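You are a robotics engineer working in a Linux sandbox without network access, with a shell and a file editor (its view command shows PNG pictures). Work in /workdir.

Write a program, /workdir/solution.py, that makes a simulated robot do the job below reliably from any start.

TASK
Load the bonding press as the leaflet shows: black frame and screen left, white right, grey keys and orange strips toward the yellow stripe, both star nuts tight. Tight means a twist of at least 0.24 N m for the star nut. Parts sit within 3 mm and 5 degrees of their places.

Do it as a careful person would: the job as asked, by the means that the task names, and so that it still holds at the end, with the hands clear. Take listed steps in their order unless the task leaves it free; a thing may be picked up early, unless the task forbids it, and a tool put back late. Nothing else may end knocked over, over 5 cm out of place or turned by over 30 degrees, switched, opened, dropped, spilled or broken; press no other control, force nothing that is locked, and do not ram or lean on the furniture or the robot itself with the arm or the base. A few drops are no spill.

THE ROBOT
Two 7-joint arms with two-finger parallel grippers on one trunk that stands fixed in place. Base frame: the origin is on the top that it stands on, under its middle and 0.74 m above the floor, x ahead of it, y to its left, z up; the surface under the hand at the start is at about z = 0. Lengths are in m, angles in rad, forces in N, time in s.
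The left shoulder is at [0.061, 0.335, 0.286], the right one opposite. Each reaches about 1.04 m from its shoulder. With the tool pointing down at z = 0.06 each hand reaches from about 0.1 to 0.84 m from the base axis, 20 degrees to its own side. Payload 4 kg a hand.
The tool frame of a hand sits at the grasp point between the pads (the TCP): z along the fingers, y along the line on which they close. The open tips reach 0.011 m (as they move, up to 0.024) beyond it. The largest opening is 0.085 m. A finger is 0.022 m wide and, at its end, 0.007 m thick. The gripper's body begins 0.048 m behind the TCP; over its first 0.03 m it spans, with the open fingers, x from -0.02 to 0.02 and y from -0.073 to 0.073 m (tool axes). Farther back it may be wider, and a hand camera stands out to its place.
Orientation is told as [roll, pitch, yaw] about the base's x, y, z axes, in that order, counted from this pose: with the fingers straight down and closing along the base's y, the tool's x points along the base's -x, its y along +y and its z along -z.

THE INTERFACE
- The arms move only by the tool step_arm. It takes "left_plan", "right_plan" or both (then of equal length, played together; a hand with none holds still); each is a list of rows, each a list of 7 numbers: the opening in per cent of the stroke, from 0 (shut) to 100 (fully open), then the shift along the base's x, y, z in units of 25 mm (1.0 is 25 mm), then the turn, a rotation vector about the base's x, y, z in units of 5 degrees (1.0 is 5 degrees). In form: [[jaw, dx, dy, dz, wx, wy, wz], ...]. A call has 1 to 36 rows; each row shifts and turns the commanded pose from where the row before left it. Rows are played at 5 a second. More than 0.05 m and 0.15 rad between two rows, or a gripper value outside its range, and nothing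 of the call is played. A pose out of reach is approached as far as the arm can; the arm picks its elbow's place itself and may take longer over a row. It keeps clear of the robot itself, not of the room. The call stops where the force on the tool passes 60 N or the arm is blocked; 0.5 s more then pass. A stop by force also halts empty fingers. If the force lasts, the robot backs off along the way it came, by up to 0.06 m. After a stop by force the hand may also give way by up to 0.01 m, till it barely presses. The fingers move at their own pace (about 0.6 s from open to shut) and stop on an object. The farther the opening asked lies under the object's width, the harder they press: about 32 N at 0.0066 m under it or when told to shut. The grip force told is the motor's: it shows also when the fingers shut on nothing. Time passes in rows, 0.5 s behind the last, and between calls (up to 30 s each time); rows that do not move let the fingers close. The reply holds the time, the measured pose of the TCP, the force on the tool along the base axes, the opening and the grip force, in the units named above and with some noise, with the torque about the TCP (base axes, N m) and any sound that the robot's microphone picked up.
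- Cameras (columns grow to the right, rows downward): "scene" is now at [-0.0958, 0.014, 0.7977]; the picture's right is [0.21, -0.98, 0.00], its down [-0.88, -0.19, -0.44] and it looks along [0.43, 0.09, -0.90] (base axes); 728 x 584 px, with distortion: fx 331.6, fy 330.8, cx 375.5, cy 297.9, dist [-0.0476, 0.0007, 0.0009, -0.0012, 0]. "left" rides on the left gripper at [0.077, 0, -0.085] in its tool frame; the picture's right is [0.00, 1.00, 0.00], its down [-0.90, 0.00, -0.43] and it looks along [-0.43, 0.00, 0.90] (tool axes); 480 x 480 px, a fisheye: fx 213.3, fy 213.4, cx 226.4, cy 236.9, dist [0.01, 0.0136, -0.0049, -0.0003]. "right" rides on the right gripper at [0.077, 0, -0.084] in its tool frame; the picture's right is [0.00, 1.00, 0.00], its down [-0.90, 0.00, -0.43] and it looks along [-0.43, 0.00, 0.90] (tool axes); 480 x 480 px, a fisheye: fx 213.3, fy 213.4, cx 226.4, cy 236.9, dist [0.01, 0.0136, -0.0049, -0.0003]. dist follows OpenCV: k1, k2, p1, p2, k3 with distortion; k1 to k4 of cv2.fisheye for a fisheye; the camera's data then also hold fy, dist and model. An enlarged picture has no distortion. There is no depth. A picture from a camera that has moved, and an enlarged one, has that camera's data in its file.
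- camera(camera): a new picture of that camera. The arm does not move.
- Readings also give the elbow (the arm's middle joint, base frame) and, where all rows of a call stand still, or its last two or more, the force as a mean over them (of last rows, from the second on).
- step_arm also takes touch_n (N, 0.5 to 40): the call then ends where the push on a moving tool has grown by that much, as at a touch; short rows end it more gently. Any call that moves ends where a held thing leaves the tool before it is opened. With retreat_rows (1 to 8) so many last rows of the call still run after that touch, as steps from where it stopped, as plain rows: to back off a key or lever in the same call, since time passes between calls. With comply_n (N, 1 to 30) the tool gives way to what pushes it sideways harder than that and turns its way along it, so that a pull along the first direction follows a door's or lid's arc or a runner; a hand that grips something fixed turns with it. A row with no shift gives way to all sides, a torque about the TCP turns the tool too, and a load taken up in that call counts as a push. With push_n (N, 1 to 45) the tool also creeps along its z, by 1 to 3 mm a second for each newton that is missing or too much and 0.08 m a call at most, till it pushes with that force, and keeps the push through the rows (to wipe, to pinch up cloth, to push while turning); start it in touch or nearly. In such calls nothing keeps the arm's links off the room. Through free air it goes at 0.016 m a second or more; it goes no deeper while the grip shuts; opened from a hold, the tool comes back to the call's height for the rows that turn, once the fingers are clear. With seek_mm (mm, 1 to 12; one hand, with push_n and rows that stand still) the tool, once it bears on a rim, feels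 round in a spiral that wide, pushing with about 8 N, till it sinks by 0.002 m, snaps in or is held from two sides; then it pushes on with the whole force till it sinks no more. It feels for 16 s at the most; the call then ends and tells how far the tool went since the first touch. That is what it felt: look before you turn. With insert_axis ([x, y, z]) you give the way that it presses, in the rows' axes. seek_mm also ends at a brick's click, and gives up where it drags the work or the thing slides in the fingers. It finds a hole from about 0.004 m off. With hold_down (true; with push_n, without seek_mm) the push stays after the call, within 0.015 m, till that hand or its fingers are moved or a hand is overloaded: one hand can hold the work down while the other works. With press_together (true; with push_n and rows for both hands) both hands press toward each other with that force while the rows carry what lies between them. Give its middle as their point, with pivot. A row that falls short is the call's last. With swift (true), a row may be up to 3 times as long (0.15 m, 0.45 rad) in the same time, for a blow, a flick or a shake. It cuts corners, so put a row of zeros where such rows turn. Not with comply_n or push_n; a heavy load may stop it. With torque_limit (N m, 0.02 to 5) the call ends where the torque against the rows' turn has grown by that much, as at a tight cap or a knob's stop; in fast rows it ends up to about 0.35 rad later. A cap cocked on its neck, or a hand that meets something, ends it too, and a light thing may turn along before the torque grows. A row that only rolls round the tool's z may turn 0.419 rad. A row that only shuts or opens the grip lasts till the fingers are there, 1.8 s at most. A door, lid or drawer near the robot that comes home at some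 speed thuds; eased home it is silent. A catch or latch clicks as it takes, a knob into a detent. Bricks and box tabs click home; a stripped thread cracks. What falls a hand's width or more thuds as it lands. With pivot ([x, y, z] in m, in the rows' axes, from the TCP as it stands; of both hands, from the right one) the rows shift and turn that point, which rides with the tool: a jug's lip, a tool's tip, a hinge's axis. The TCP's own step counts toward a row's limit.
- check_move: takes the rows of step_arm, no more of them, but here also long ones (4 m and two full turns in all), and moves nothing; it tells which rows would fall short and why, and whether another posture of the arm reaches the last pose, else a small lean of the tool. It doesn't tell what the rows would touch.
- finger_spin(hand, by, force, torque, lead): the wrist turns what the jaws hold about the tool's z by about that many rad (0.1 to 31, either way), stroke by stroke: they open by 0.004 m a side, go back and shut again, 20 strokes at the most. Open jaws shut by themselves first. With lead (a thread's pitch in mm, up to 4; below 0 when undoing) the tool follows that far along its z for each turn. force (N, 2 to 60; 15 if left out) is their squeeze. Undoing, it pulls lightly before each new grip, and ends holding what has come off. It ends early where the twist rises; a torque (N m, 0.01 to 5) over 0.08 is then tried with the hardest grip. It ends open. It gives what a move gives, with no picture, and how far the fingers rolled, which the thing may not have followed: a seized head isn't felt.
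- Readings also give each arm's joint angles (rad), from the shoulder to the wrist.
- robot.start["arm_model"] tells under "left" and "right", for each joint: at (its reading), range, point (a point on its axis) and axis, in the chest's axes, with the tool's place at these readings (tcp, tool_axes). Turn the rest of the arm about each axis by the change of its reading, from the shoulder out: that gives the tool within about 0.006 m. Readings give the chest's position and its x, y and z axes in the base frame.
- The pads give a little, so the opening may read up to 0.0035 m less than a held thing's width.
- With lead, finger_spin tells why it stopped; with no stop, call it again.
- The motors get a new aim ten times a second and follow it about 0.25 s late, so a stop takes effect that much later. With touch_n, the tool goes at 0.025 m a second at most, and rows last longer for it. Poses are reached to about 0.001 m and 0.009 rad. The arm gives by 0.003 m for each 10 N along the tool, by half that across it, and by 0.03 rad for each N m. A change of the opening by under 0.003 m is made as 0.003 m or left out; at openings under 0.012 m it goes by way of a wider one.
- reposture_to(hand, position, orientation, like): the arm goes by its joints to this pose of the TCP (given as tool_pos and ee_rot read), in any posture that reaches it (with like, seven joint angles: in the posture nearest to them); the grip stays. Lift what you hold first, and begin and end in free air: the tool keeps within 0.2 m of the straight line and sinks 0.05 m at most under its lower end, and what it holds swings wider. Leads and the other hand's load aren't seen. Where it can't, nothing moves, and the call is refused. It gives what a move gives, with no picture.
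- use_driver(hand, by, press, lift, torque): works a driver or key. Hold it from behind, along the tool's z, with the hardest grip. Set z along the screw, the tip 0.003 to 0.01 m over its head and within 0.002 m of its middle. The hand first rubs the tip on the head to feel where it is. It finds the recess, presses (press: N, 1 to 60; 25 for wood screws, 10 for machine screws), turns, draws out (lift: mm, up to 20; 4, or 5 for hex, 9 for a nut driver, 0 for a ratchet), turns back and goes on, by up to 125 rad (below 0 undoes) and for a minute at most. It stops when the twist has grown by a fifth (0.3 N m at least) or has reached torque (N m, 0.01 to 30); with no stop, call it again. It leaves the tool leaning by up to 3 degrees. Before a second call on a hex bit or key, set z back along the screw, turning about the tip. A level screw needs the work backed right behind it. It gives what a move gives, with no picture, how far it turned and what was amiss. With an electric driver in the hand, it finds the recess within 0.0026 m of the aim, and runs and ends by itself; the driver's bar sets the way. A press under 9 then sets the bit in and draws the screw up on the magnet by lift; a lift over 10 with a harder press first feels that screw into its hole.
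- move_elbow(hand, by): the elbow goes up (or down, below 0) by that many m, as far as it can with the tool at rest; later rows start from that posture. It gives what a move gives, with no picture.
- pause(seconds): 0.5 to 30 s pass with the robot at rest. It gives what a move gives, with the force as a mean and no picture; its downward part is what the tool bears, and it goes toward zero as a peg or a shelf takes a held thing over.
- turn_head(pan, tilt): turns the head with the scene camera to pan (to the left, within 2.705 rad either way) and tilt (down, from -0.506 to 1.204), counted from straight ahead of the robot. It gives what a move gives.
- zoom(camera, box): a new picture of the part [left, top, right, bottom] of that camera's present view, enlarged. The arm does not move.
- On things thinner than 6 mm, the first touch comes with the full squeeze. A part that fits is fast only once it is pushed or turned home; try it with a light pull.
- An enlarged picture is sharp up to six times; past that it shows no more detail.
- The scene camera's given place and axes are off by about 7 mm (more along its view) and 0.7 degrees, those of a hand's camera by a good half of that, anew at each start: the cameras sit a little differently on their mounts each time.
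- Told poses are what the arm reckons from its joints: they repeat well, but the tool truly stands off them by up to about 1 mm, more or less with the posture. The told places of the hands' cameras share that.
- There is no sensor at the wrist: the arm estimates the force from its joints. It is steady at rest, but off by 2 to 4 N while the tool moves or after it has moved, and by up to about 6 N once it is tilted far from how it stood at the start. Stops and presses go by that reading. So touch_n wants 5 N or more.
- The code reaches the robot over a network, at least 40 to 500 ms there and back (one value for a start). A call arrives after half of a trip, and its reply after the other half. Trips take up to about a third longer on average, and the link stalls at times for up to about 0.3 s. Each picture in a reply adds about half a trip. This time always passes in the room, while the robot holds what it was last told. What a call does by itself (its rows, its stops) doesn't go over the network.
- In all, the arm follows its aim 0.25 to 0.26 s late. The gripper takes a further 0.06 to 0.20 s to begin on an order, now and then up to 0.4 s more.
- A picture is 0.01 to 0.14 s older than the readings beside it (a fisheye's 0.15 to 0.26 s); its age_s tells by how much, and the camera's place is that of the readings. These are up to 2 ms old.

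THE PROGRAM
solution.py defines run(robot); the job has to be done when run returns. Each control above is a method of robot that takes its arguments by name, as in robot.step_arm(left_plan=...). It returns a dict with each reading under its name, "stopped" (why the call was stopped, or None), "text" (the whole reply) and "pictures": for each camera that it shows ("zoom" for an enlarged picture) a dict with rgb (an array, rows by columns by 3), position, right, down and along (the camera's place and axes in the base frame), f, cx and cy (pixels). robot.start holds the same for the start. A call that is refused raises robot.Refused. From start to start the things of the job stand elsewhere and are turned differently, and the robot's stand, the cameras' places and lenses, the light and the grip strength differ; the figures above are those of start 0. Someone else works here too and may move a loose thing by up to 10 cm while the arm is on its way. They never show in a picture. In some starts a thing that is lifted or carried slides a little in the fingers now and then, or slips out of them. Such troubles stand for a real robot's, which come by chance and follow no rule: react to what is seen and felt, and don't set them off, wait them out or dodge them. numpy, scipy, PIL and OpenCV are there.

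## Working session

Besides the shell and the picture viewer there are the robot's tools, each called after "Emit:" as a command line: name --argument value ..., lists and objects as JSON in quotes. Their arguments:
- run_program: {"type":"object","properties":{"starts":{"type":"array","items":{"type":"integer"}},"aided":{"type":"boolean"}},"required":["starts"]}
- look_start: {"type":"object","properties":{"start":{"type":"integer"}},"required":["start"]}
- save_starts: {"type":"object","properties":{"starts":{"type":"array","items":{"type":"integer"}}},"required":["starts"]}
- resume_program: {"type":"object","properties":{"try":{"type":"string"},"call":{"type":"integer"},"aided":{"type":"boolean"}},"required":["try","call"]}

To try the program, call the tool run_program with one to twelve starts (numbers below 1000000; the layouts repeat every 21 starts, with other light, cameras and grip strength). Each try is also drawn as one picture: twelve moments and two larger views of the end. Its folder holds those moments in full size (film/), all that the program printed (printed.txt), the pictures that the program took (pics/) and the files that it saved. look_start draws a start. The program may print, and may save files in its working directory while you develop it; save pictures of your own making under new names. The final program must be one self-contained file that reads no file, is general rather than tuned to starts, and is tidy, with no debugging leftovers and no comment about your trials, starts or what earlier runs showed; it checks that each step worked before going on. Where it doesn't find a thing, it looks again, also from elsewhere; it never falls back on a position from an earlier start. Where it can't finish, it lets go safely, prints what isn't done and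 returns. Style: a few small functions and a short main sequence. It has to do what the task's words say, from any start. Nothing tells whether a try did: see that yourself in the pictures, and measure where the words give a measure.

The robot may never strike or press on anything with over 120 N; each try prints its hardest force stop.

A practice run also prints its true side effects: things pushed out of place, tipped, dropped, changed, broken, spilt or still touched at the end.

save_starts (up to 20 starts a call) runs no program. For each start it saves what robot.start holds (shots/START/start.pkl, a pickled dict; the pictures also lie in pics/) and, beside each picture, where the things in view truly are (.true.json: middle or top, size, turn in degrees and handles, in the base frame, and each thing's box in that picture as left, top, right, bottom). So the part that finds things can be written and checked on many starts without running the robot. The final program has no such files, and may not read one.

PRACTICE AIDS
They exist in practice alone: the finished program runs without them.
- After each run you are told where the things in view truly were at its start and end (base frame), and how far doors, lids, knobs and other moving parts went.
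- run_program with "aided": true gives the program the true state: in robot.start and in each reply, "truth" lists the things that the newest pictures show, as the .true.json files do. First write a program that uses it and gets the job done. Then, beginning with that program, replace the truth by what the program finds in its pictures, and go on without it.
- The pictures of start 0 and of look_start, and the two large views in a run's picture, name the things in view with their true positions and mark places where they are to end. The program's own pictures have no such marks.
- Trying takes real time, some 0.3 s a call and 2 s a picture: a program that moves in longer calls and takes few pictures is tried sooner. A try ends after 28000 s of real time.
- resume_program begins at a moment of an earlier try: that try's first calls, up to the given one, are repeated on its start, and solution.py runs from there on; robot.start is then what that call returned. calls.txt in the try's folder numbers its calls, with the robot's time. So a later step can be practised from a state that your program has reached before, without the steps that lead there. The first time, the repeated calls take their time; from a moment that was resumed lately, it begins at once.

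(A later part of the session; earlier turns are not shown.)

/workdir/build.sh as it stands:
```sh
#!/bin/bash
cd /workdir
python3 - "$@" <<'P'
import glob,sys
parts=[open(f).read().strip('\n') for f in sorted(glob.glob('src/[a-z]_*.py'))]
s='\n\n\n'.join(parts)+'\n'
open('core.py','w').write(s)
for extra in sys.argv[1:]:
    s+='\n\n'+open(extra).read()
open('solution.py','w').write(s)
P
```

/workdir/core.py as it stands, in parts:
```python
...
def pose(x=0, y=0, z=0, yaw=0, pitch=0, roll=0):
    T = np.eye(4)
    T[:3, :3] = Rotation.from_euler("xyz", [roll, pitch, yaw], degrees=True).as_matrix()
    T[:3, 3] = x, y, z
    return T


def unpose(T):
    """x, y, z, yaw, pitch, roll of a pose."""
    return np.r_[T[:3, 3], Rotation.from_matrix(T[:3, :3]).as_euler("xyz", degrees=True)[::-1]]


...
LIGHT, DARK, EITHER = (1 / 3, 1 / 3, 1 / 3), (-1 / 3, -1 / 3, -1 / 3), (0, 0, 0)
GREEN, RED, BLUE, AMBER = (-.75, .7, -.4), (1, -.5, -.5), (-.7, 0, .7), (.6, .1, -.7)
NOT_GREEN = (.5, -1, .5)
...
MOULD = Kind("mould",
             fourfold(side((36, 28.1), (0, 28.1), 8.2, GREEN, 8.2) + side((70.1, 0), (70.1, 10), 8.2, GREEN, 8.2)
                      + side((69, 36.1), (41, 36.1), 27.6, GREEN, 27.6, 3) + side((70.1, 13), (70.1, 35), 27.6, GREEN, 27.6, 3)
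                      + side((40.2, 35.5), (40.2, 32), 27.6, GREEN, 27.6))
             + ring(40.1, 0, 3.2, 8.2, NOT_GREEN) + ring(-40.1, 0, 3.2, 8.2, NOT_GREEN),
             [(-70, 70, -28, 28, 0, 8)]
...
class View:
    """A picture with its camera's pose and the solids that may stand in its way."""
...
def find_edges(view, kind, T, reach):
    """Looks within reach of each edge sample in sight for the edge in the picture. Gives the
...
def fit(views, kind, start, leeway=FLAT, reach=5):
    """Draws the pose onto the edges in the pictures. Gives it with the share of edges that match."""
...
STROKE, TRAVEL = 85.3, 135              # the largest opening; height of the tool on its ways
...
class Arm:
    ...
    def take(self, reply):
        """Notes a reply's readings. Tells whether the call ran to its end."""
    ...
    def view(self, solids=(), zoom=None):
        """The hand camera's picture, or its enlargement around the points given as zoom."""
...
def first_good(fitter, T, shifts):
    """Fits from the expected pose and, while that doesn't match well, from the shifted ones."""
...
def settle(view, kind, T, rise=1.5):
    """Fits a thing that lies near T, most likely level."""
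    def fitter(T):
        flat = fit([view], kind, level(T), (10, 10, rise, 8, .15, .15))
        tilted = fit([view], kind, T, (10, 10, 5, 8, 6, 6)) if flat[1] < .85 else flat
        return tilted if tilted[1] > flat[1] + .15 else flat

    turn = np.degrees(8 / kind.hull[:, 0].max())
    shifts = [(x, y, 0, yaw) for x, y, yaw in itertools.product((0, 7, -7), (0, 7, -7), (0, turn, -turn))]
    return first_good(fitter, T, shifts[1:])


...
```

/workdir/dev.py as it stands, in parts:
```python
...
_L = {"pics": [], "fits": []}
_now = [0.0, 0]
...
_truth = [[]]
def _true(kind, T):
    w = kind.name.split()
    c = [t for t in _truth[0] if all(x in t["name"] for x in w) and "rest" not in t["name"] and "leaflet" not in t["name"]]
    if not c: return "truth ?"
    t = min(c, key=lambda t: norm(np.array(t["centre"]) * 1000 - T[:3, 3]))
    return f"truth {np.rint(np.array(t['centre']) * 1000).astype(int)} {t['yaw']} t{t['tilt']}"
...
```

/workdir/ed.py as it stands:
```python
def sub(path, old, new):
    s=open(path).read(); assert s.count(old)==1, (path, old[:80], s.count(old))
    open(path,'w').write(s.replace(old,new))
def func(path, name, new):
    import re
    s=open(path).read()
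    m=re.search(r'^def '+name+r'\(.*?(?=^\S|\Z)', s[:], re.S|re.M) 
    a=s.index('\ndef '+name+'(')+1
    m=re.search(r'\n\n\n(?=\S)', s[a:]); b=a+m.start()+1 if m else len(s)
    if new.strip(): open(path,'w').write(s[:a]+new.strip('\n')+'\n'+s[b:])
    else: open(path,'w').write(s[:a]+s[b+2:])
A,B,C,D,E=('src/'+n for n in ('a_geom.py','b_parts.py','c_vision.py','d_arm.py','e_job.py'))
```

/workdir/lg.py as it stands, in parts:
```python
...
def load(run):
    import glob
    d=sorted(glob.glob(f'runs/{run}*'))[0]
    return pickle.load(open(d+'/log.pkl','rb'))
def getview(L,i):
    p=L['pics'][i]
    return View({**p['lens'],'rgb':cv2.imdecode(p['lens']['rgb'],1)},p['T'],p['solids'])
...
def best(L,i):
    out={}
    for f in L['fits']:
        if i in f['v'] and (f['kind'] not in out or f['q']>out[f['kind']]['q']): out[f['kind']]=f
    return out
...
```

View /workdir/view/a.png

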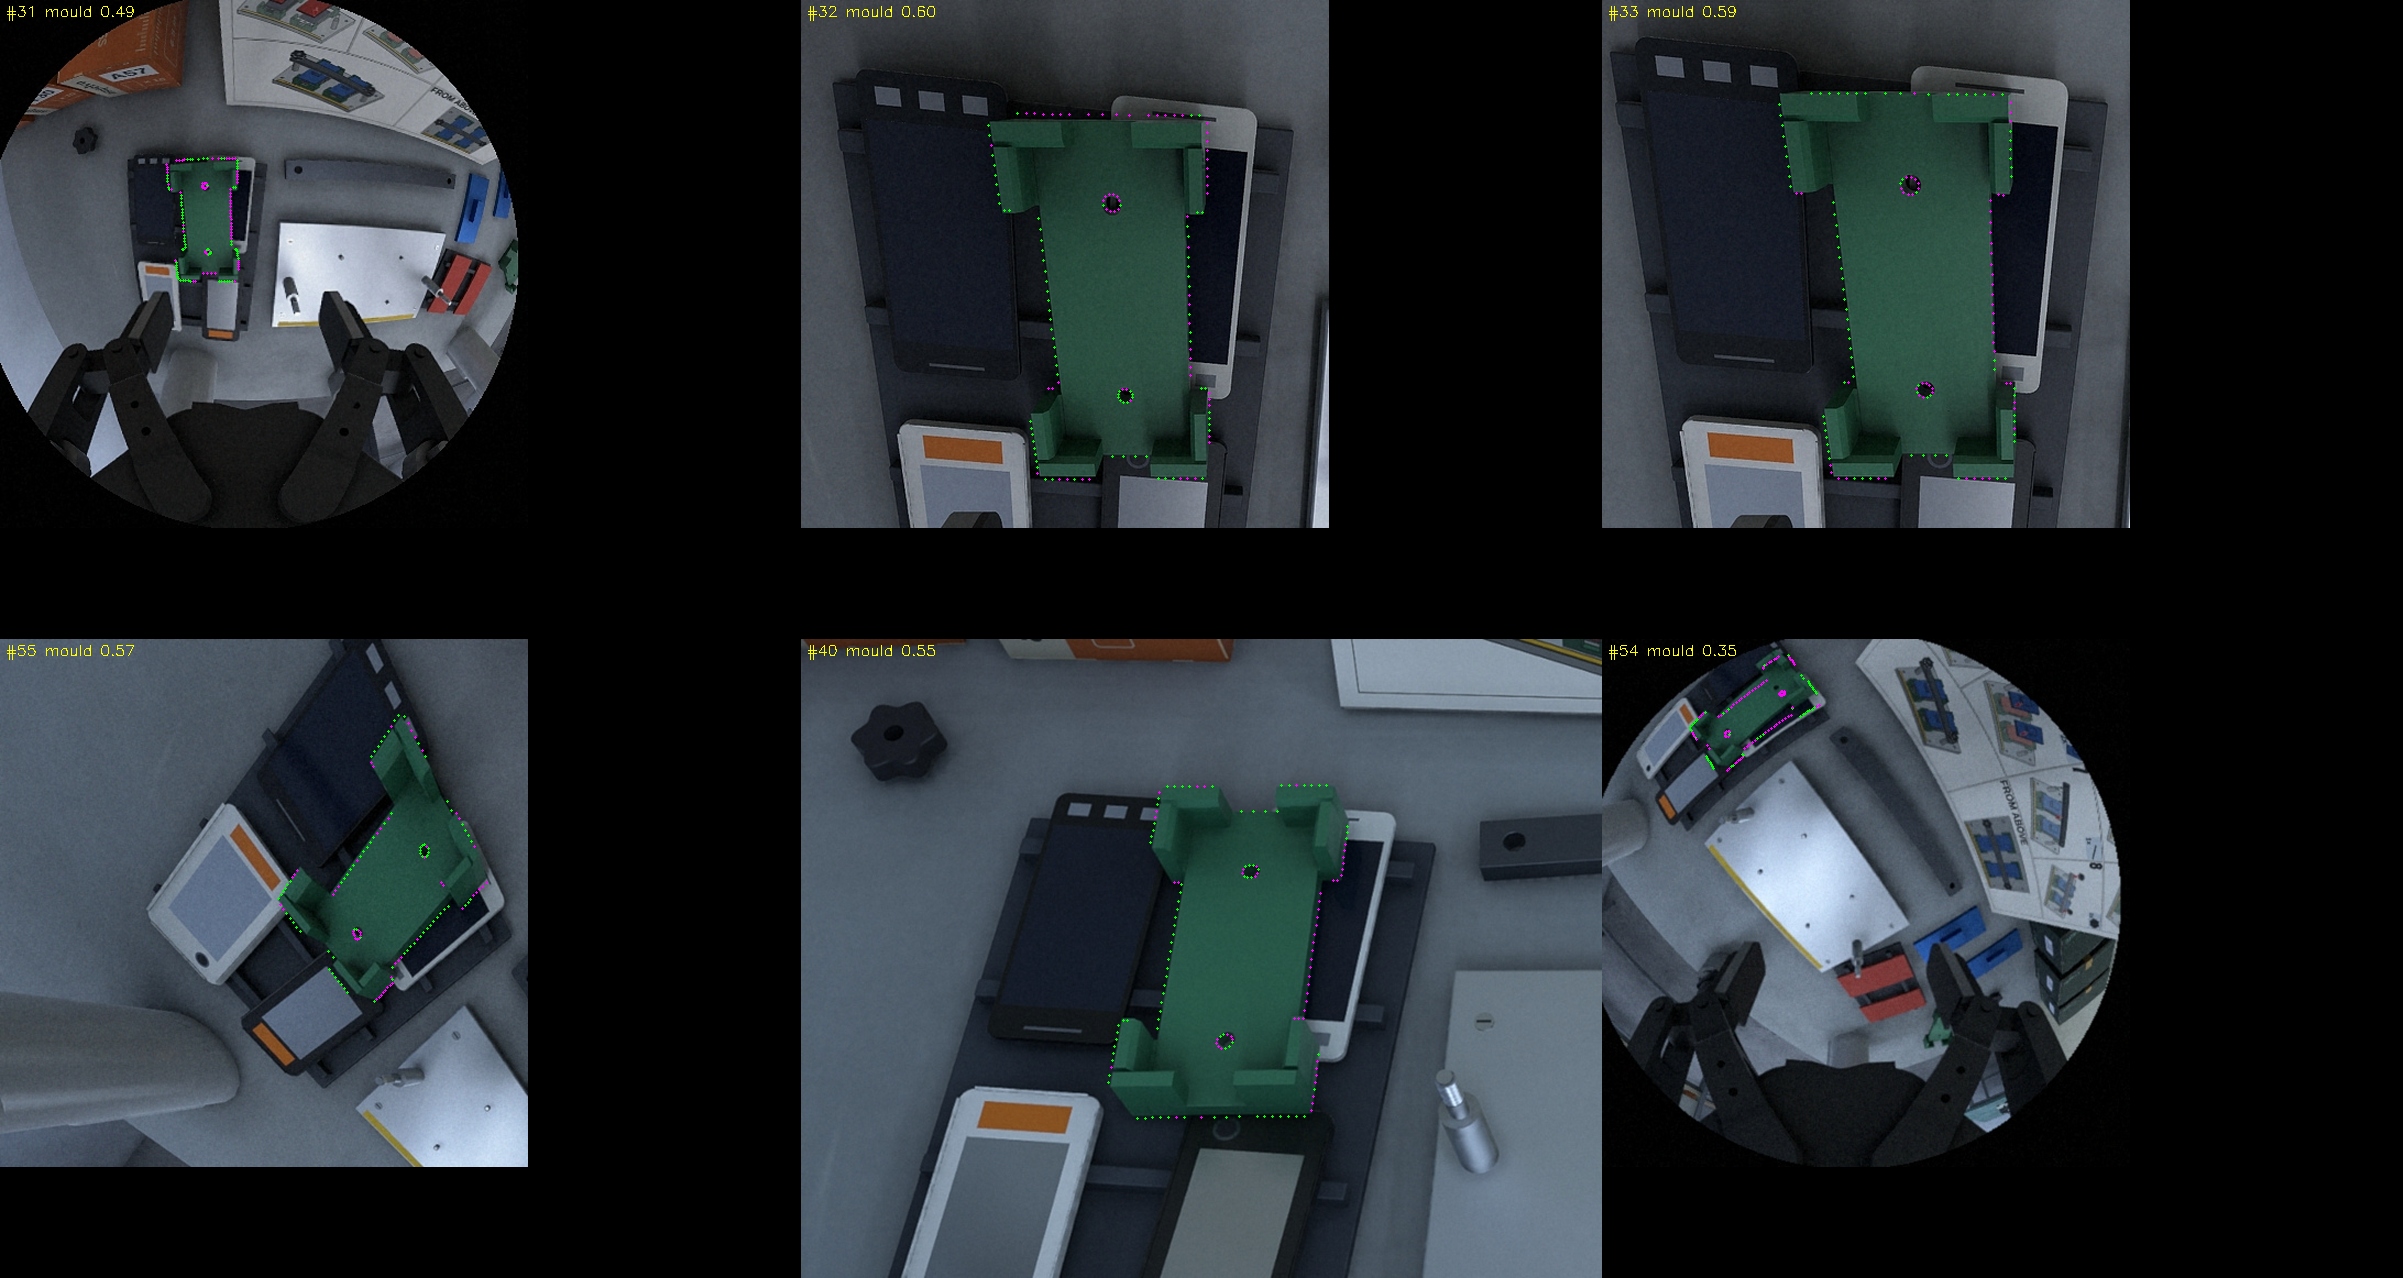

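```bash
cd /workdir && cat t15.py; cat > t16.py <<'E'
from lg import *
import time
L=load('021_start14')
for i in (32,33,55,40):
    v=getview(L,i); b=best(L,i)['mould']; T=b['T']; res=[]
    t=time.time()
    for z,p,r in itertools.product((0,-8),(0,6,-6),(0,6,-6)):
        T1,q=fit([v],MOULD,T@pose(0,0,z,0,p,r),(10,10,10,8,10,10))
        res.append((q,unpose(T1)))
    res.sort(key=lambda r:-r[0]); print(i,b['q'],(time.time()-t)/18); [print('  ',r) for r in res[:3]]
    T1=pose(*res[0][1]); e=find_edges(v,MOULD,T1,.6); print(np.percentile(e[4],[10,25,50,75]), np.mean(abs(e[2])<np.maximum(.8,.3*e[3])))
E
python3 t16.py; python3 t15.py 019 020 021
```

```text
import sys,glob,json,re,time,collections
from lg import *
def truth(start):
    d=[]
    for f in glob.glob(f'shots/{start%21}/**/*.true.json',recursive=True):
        j=json.load(open(f))
        d+=[t for t in (j if isinstance(j,list) else j.get('things',j)) if isinstance(t,dict)]
    return d
R=collections.defaultdict(list)
for run in sys.argv[1:]:
    L=load(run); seen={}; tr=truth(int(run.split('start')[1]))
    for f in L['fits']:
        if 'detect' in f['who'] and ('settle' in f['who'] or 'fitter' in f['who']) and 'search' not in f['who'] and f['kind']!='press' and f['call']<200: seen.setdefault(f['v'][0],f)
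    for i,f in list(seen.items())[:45]:
        k=KINDS[f['kind']]; v=getview(L,i)
        T,q=settle(v,k,f['start'],f['leeway'][2])
        c=[t for t in tr if all(w in t['name'] for w in k.name.split()) and 'rest' not in t['name']]
        t=min(c,key=lambda t:norm(np.array(t['centre'][:2])*1000-T[:2,3]))
        d=norm(np.array(t['centre'][:2])*1000-T[:2,3]); a=abs(wrap(unpose(T)[3]-t['yaw']-(90 if k is not BAR else 0),k.turn))
        ok=d<9 and (a<4 or k is NUT)
        R[k.name,ok].append((q,f"{q:.2f}({run[1:3]}.{run.split('start')[1]}#{i}"+(f" d{d:.0f} a{a:.0f})" if not ok and d<40 else ")")))
for k in sorted(R): print(k,len(R[k]),' '.join(s for _,s in sorted(R[k],reverse=not k[1])[:7]))
32 0.6025472081894616 0.02032204469045003
   (np.float64(0.6332160858694272), array([345.51, 276.62,  17.23,   0.5 ,   1.8 ,  -4.07]))
   (np.float64(0.605170330279211), array([345.56, 278.04,  17.83,   0.53,   1.31,   3.03]))
   (np.float64(0.5979323790826288), array([345.58, 278.07,  17.77,   0.62,   1.5 ,   3.2 ]))
[0.06 0.08 0.12 0.17] 0.7071428571428572
33 0.5912035434299873 0.019723931948343914
   (np.float64(0.6923052479172983), array([345.65, 276.32,  17.53,   0.5 ,   1.61,  -4.47]))
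   (np.float64(0.6812916485010646), array([345.62, 276.3 ,  17.51,   0.48,   1.55,  -4.64]))
   (np.float64(0.6358559364985142), array([345.72, 276.5 ,  17.84,   1.01,   1.14,  -5.69]))
[0.07 0.09 0.12 0.16] 0.7642857142857142
55 0.5699003131310896 0.019847830136617024
   (np.float64(0.6082931127663656), array([345.55, 269.9 ,  27.76, 178.57,   3.25,   5.42]))
   (np.float64(0.6007838393046057), array([345.58, 269.83,  27.84, 178.52,   3.33,   5.51]))
   (np.float64(0.5925438571840127), array([345.57, 269.86,  27.79, 178.55,   3.28,   5.47]))
[0.06 0.1  0.13 0.18] 0.6962962962962963
40 0.5491787830492161 0.013611568344963921
   (np.float64(0.7815051690077852), array([336.  , 272.09,  33.82,   1.14,   1.92,   1.38]))
   (np.float64(0.7746723048605738), array([336.02, 272.12,  33.75,   1.12,   1.97,   1.53]))
   (np.float64(0.753769020029247), array([336.02, 272.12,  33.73,   1.12,   1.99,   1.49]))
[0.07 0.1  0.12 0.15] 0.8175182481751825Traceback (most recent call last):
  File "/workdir/t15.py", line 11, in <module>
    L=load(run); seen={}; tr=truth(int(run.split('start')[1]))
                                       ~~~~~~~~~~~~~~~~~~^^^
IndexError: list index out of range
```

```bash
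cd /workdir && python3 t15.py $(ls runs | grep -E '^02[01]') 2>&1 | cut -c1-260; python3 - <<'E'
import json,glob
f=glob.glob('/workdir/shots/3/**/*.true.json',recursive=True)[0]
j=json.load(open(f)); print(json.dumps(j)[:900])
E
```

```text
('bar', np.False_) 9 0.44(20.6#18 d13 a7) 0.43(21.6#17 d12 a7) 0.33(21.13#19) 0.30(20.17#20) 0.26(20.17#19) 0.22(21.8#19) 0.22(21.2#19)
('bar', np.True_) 17 0.52(20.10#22) 0.56(20.10#31) 0.64(21.8#29) 0.65(21.2#29) 0.73(20.18#28) 0.73(20.12#21) 0.74(20.15#19)
('black frame', np.True_) 15 0.99(20.17#11) 1.00(20.10#10) 1.00(20.11#10) 1.00(20.12#13) 1.00(20.14#10) 1.00(20.15#10) 1.00(20.18#10)
('black screen', np.True_) 15 0.87(21.2#12) 0.89(20.5#12) 0.89(20.18#12) 0.90(20.17#13) 0.90(21.13#13) 0.90(20.15#12) 0.91(20.12#15)
('block', np.False_) 46 0.97(20.17#17 d12 a1) 0.96(20.5#18 d12 a1) 0.94(20.12#19 d18 a2) 0.85(21.6#15 d13 a2) 0.83(20.6#16 d15 a3) 0.47(20.10#17) 0.46(21.14#16)
('block', np.True_) 25 0.84(20.14#27) 0.84(20.18#26) 0.84(20.5#25) 0.84(21.14#27) 0.84(21.2#27) 0.89(20.10#30) 0.90(20.15#24)
('mould', np.False_) 36 0.82(21.13#29) 0.61(21.14#33) 0.60(21.14#40) 0.59(21.14#32) 0.44(21.14#55) 0.44(21.14#52) 0.38(20.12#11 d11 a0)
('mould', np.True_) 31 0.60(20.18#9) 0.69(21.8#9) 0.76(21.13#9) 0.80(20.10#9) 0.80(20.5#9) 0.82(21.6#27) 0.83(20.14#25)
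('nut', np.False_) 23 0.41(20.17#22) 0.26(20.17#23) 0.25(20.15#21) 0.23(20.14#22) 0.22(21.14#22) 0.21(20.10#32) 0.21(20.11#22)
('nut', np.True_) 30 0.66(20.10#37) 0.83(20.14#28) 0.83(20.15#25) 0.83(20.18#29) 0.84(21.8#30) 0.84(21.14#28) 0.86(20.11#29)
('pad', np.False_) 18 1.00(21.6#14 d10 a0) 1.00(20.12#17 d13 a1) 1.00(20.6#14 d10 a0) 0.99(20.17#16) 0.96(20.10#14 d9 a2) 0.91(20.5#14 d9 a0) 0.80(21.13#15 d9 a0)
('pad', np.True_) 23 0.79(21.13#16) 0.84(20.15#15) 0.87(20.5#24) 0.89(20.18#24) 0.91(20.14#15) 0.91(21.14#15) 0.92(20.12#18)
('white frame', np.True_) 15 0.93(20.15#11) 0.93(21.6#10) 0.95(20.6#11) 0.96(20.17#12) 0.97(21.2#11) 0.97(20.14#11) 0.97(21.14#11)
('white screen', np.True_) 15 0.99(21.13#14) 1.00(20.12#16) 1.00(20.10#13) 1.00(20.11#13) 1.00(20.14#13) 1.00(20.15#13) 1.00(20.17#14)
{"time_s": 0.0, "things": [{"name": "alignment mould", "centre": [0.341, 0.68, 0.014], "size": [0.072, 0.14, 0.027], "yaw": 84.0, "tilt": 0, "foot_top_z": [0.0, 0.027], "box": [120, 153, 168, 218]}, {"name": "black phone frame", "centre": [0.234, 0.361, 0.017], "size": [0.058, 0.123, 0.006], "yaw": -81.0, "tilt": 0, "foot_top_z": [0.014, 0.021], "box": [231, 225, 269, 280]}, {"name": "black front screen", "centre": [0.364, 0.476, 0.016], "size": [0.055, 0.12, 0.004], "yaw": 99.0, "tilt": 0, "foot_top_z": [0.014, 0.018], "box": [204, 170, 240, 216]}, {"name": "silicone pad", "centre": [0.19, -0.053, 0.017], "size": [0.057, 0.122, 0.005], "yaw": -116.0, "tilt": 0, "foot_top_z": [0.014, 0.019], "box": [413, 285, 471, 348]}, {"name": "pressure block", "centre": [0.408, -0.293, 0.01], "size": [0.057, 0.122, 0.02], "yaw": -119.0, "tilt": 0, "foot_top_z": [0.0, 0.02], "box": [541, 222, 595, 276
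```

```bash
cd /workdir && cat > t17.py <<'E'
from lg import *
import glob,copy
data=[]
for run in sorted(glob.glob('runs/0[12][0-9]_*')):
    if run<'runs/019': continue
    L=load(run[5:]); n=0; seen=set()
    for f in L['fits']:
        if f['kind']=='mould' and f['q']>.55 and f['v'][0] not in seen and L['pics'][f['v'][0]]['lens'].get('model') is None and ('settle' in f['who'] or 'fitter' in f['who']):
            seen.add(f['v'][0]); b=best(L,f['v'][0])['mould']
            data.append((run[5:],f['v'][0],L['pics'][f['v'][0]],b['T']))
print(len(data))
views=[View({**p['lens'],'rgb':cv2.imdecode(p['lens']['rgb'],1)},p['T'],p['solids']) for _,_,p,_ in data]
for tone,con in [(GREEN,.09),((-.75,.85,-.35),.09),((-.75,1,-.35),.09),((-.75,1,-.25),.09),((-.9,1,-.2),.09),((-1,1,-.1),.09),((-1,1,0),.09),((-1,1,-.2),.09)]:
    k=copy.deepcopy(MOULD); g=np.all(np.isclose(k.edges[:,7:],GREEN),1); k.edges[g,7:]=tone; k.contrast=con
    qs=[];st=[];dz=[]
    for (run,i,p,T),v in zip(data,views):
        T1,q=fit([v],k,T,(10,10,3,8,3,3),2); qs.append(q); st.append(np.percentile(find_edges(v,k,T1,.6)[4],25)); dz.append(norm(unpose(inv(T)@T1)[:3]))
    print(tone,con,np.percentile(qs,[0,3,10,50]),np.percentile(st,[0,3,10,50]),np.percentile(dz,[50,90]))
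E
python3 t17.py
```

```text
176
(-0.75, 0.7, -0.4) 0.09 [0.53 0.63 0.78 0.86] [0.06 0.09 0.1  0.13] [0.1  0.57]
(-0.75, 0.85, -0.35) 0.09 [0.56 0.73 0.78 0.88] [0.07 0.08 0.09 0.13] [0.14 0.73]
(-0.75, 1, -0.35) 0.09 [0.59 0.73 0.78 0.91] [0.07 0.08 0.09 0.13] [0.2 0.8]
(-0.75, 1, -0.25) 0.09 [0.52 0.63 0.72 0.87] [0.05 0.06 0.08 0.11] [0.3  1.01]
(-0.9, 1, -0.2) 0.09 [0.6  0.75 0.78 0.91] [0.06 0.09 0.09 0.13] [0.2 0.8]
(-1, 1, -0.1) 0.09 [0.61 0.75 0.78 0.91] [0.07 0.09 0.09 0.13] [0.2  0.86]
(-1, 1, 0) 0.09 [0.54 0.63 0.73 0.88] [0.05 0.07 0.08 0.12] [0.31 1.12]
(-1, 1, -0.2) 0.09 [0.58 0.75 0.81 0.91] [0.07 0.09 0.1  0.15] [0.16 0.76]
```

```bash
cd /workdir && cat > x_drop.py <<'E'
# ---- practice only: open the jaws in mid-carry to rehearse the recovery
import random as _rnd
_R = _rnd.Random(); _P = 0.75; _count = {}
_ferry0 = ferry
def ferry(bench, arm, part, goal):
    key = max(_L["states"]); _R.seed(hash((round(float(bench.press[0, 3]), 3), key, _count.get(key, 0), _now[1])))
    if _count.get(key, 0) >= 1 or _R.random() > _P: return _ferry0(bench, arm, part, goal)
    _count[key] = _count.get(key, 0) + 1
    play0, n = Arm.play, [0]
    def play(s, poses, **o):
        n[0] += 1
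        if n[0] != 2: return play0(s, poses, **o)
        k = _R.randrange(0, max(1, min(len(poses) - 1, 33))); rows = []
        for i, T in enumerate(poses[:k + 3]):
            turn = Rotation.from_matrix(T[:3, :3] @ s.aim[:3, :3].T).as_rotvec(degrees=True)
            rows.append([100 * (s.opening if i < k else min(part.kind.width + 16, STROKE)) / STROKE, *(T - s.aim)[:3, 3] / 25, *turn / 5]); s.aim = T
        s.take(s.robot.step_arm(**{s.name + "_plan": np.array(rows).tolist()}))
        s.opening = min(part.kind.width + 16, STROKE)
        print("   STOP", _now, "step_arm DROPPED the held thing left the tool, row", k, "of", len(poses), unpose(s.T @ _held[0]))
        return False
    _held = [inv(arm.T) @ part.T]
    Arm.play = play
    try: return _ferry0(bench, arm, part, goal)
    finally: Arm.play = play0
_search0 = search
def search(bench, kind, arm=None):
    if arm: arm.view(); print("   LIES", kind.name, _true(kind, arm.T), [(t["name"], t["centre"], t["tilt"]) for t in _truth[0] if t["tilt"] > 2 and "leaflet" not in t["name"]])
    return _search0(bench, kind, arm)
E
python3 - <<'E'
from ed import *
sub(B,"GREEN, RED, BLUE, AMBER = (-.75, .7, -.4),","GREEN, RED, BLUE, AMBER = (-1, 1, -.2),")
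sub(E,'''    shifts = [(x, y, 0, yaw) for x, y, yaw in itertools.product((0, 7, -7), (0, 7, -7), (0, turn, -turn))]
    return first_good(fitter, T, shifts[1:])''','''    shifts = [(x, y, 0, yaw) for x, y, yaw in itertools.product((0, 7, -7), (0, 7, -7), (0, turn, -turn))]
    shifts += [(0, 0, z, 0, pitch, roll) for z, pitch, roll in itertools.product((0, -8, 8), (0, 9, -9), (0, 12, -12))]
    return first_good(fitter, T, shifts[1:])''')
sub(E,"return tilted if tilted[1] > flat[1] + .15 else flat","return tilted if tilted[1] > 1.15 * flat[1] else flat")
E
./build.sh dev.py x_drop.py; cat sum.py
```

```text
import re,sys,glob
for pat in sys.argv[1:]:
  for d in sorted(glob.glob(f'runs/{pat}*')):
    t=[l for l in open(d+'/printed.txt').read().splitlines() if l.strip()]
    print('###',d,[l for l in t if l.startswith(('END','Stopped','The press','CRASH'))])
    cur=None; ev=[]
    def flush():
        if cur: print(f'  {cur:22s}',' '.join(ev))
    for l in t:
        if l.startswith('calibrated'): print('  ',l[:130])
        if l.startswith('== '): flush(); cur=re.sub(r' at call \[\S+ (\d+)\]',r' @\1',l[3:]); ev=[]
        elif not cur: continue
        elif ' route ' in l:
            m=re.search(r'<(\w)\w+ cost (\S+) grip \[(.*?)\]',l); g=m[3].split(); ev.append(f"|{m[1].upper()}{m[2]}/t{float(g[4]):.0f}"+('/drag' if 'DRAG' in l else ''))
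        elif 'approach ->' in l and 'there' not in l: ev.append(l.split()[-1].upper())
        elif 'grasp -> False' in l: ev.append('NOGRASP')
        elif 'drag -> False' in l: ev.append('NODRAG')
        elif 'left the tool' in l: ev.append('SLIP@'+re.search(r', (\d+)\]',l)[1])
        elif 'STOP' in l or 'REFUSED' in l: ev.append('<'+l.strip()[:110]+'>')
        elif ' search ' in l: ev.append('found@'+re.search(r'\[(\d+)\]',l)[1])
        elif 'bear_down ->' in l: ev.append('s'+l.split('short ')[1]+('' if 'True' in l else '!'))
        elif 'in_hand ->' in l or 'look_at' in l and '-> view' in l:
            q=float(re.search(r'q=(\S+?)/',l)[1])
            if q<.62: ev.append(('ih' if 'in_hand' in l else 'la')+f'{q}'+re.search(r'#\d+',l)[0])
        elif 'SPIN' in l: ev.append('spin')
        elif 'resists' in l: ev.append('res'+('+' if '-> True' in l else '-'))
        elif 'inspect ->' in l:
            m=re.search(r'-> (\w+) truth (\[.*?\] \S+ t\S+|\?)(?: lies \[(.*?)\])?',l)
            ev.append(m[1] if m[1]!='seated' else 'OK '+re.sub(r'\s+',' ',m[2])+' ('+' '.join(f'{float(x):.1f}' for x in m[3].split()[:3])+')')
    flush()
```

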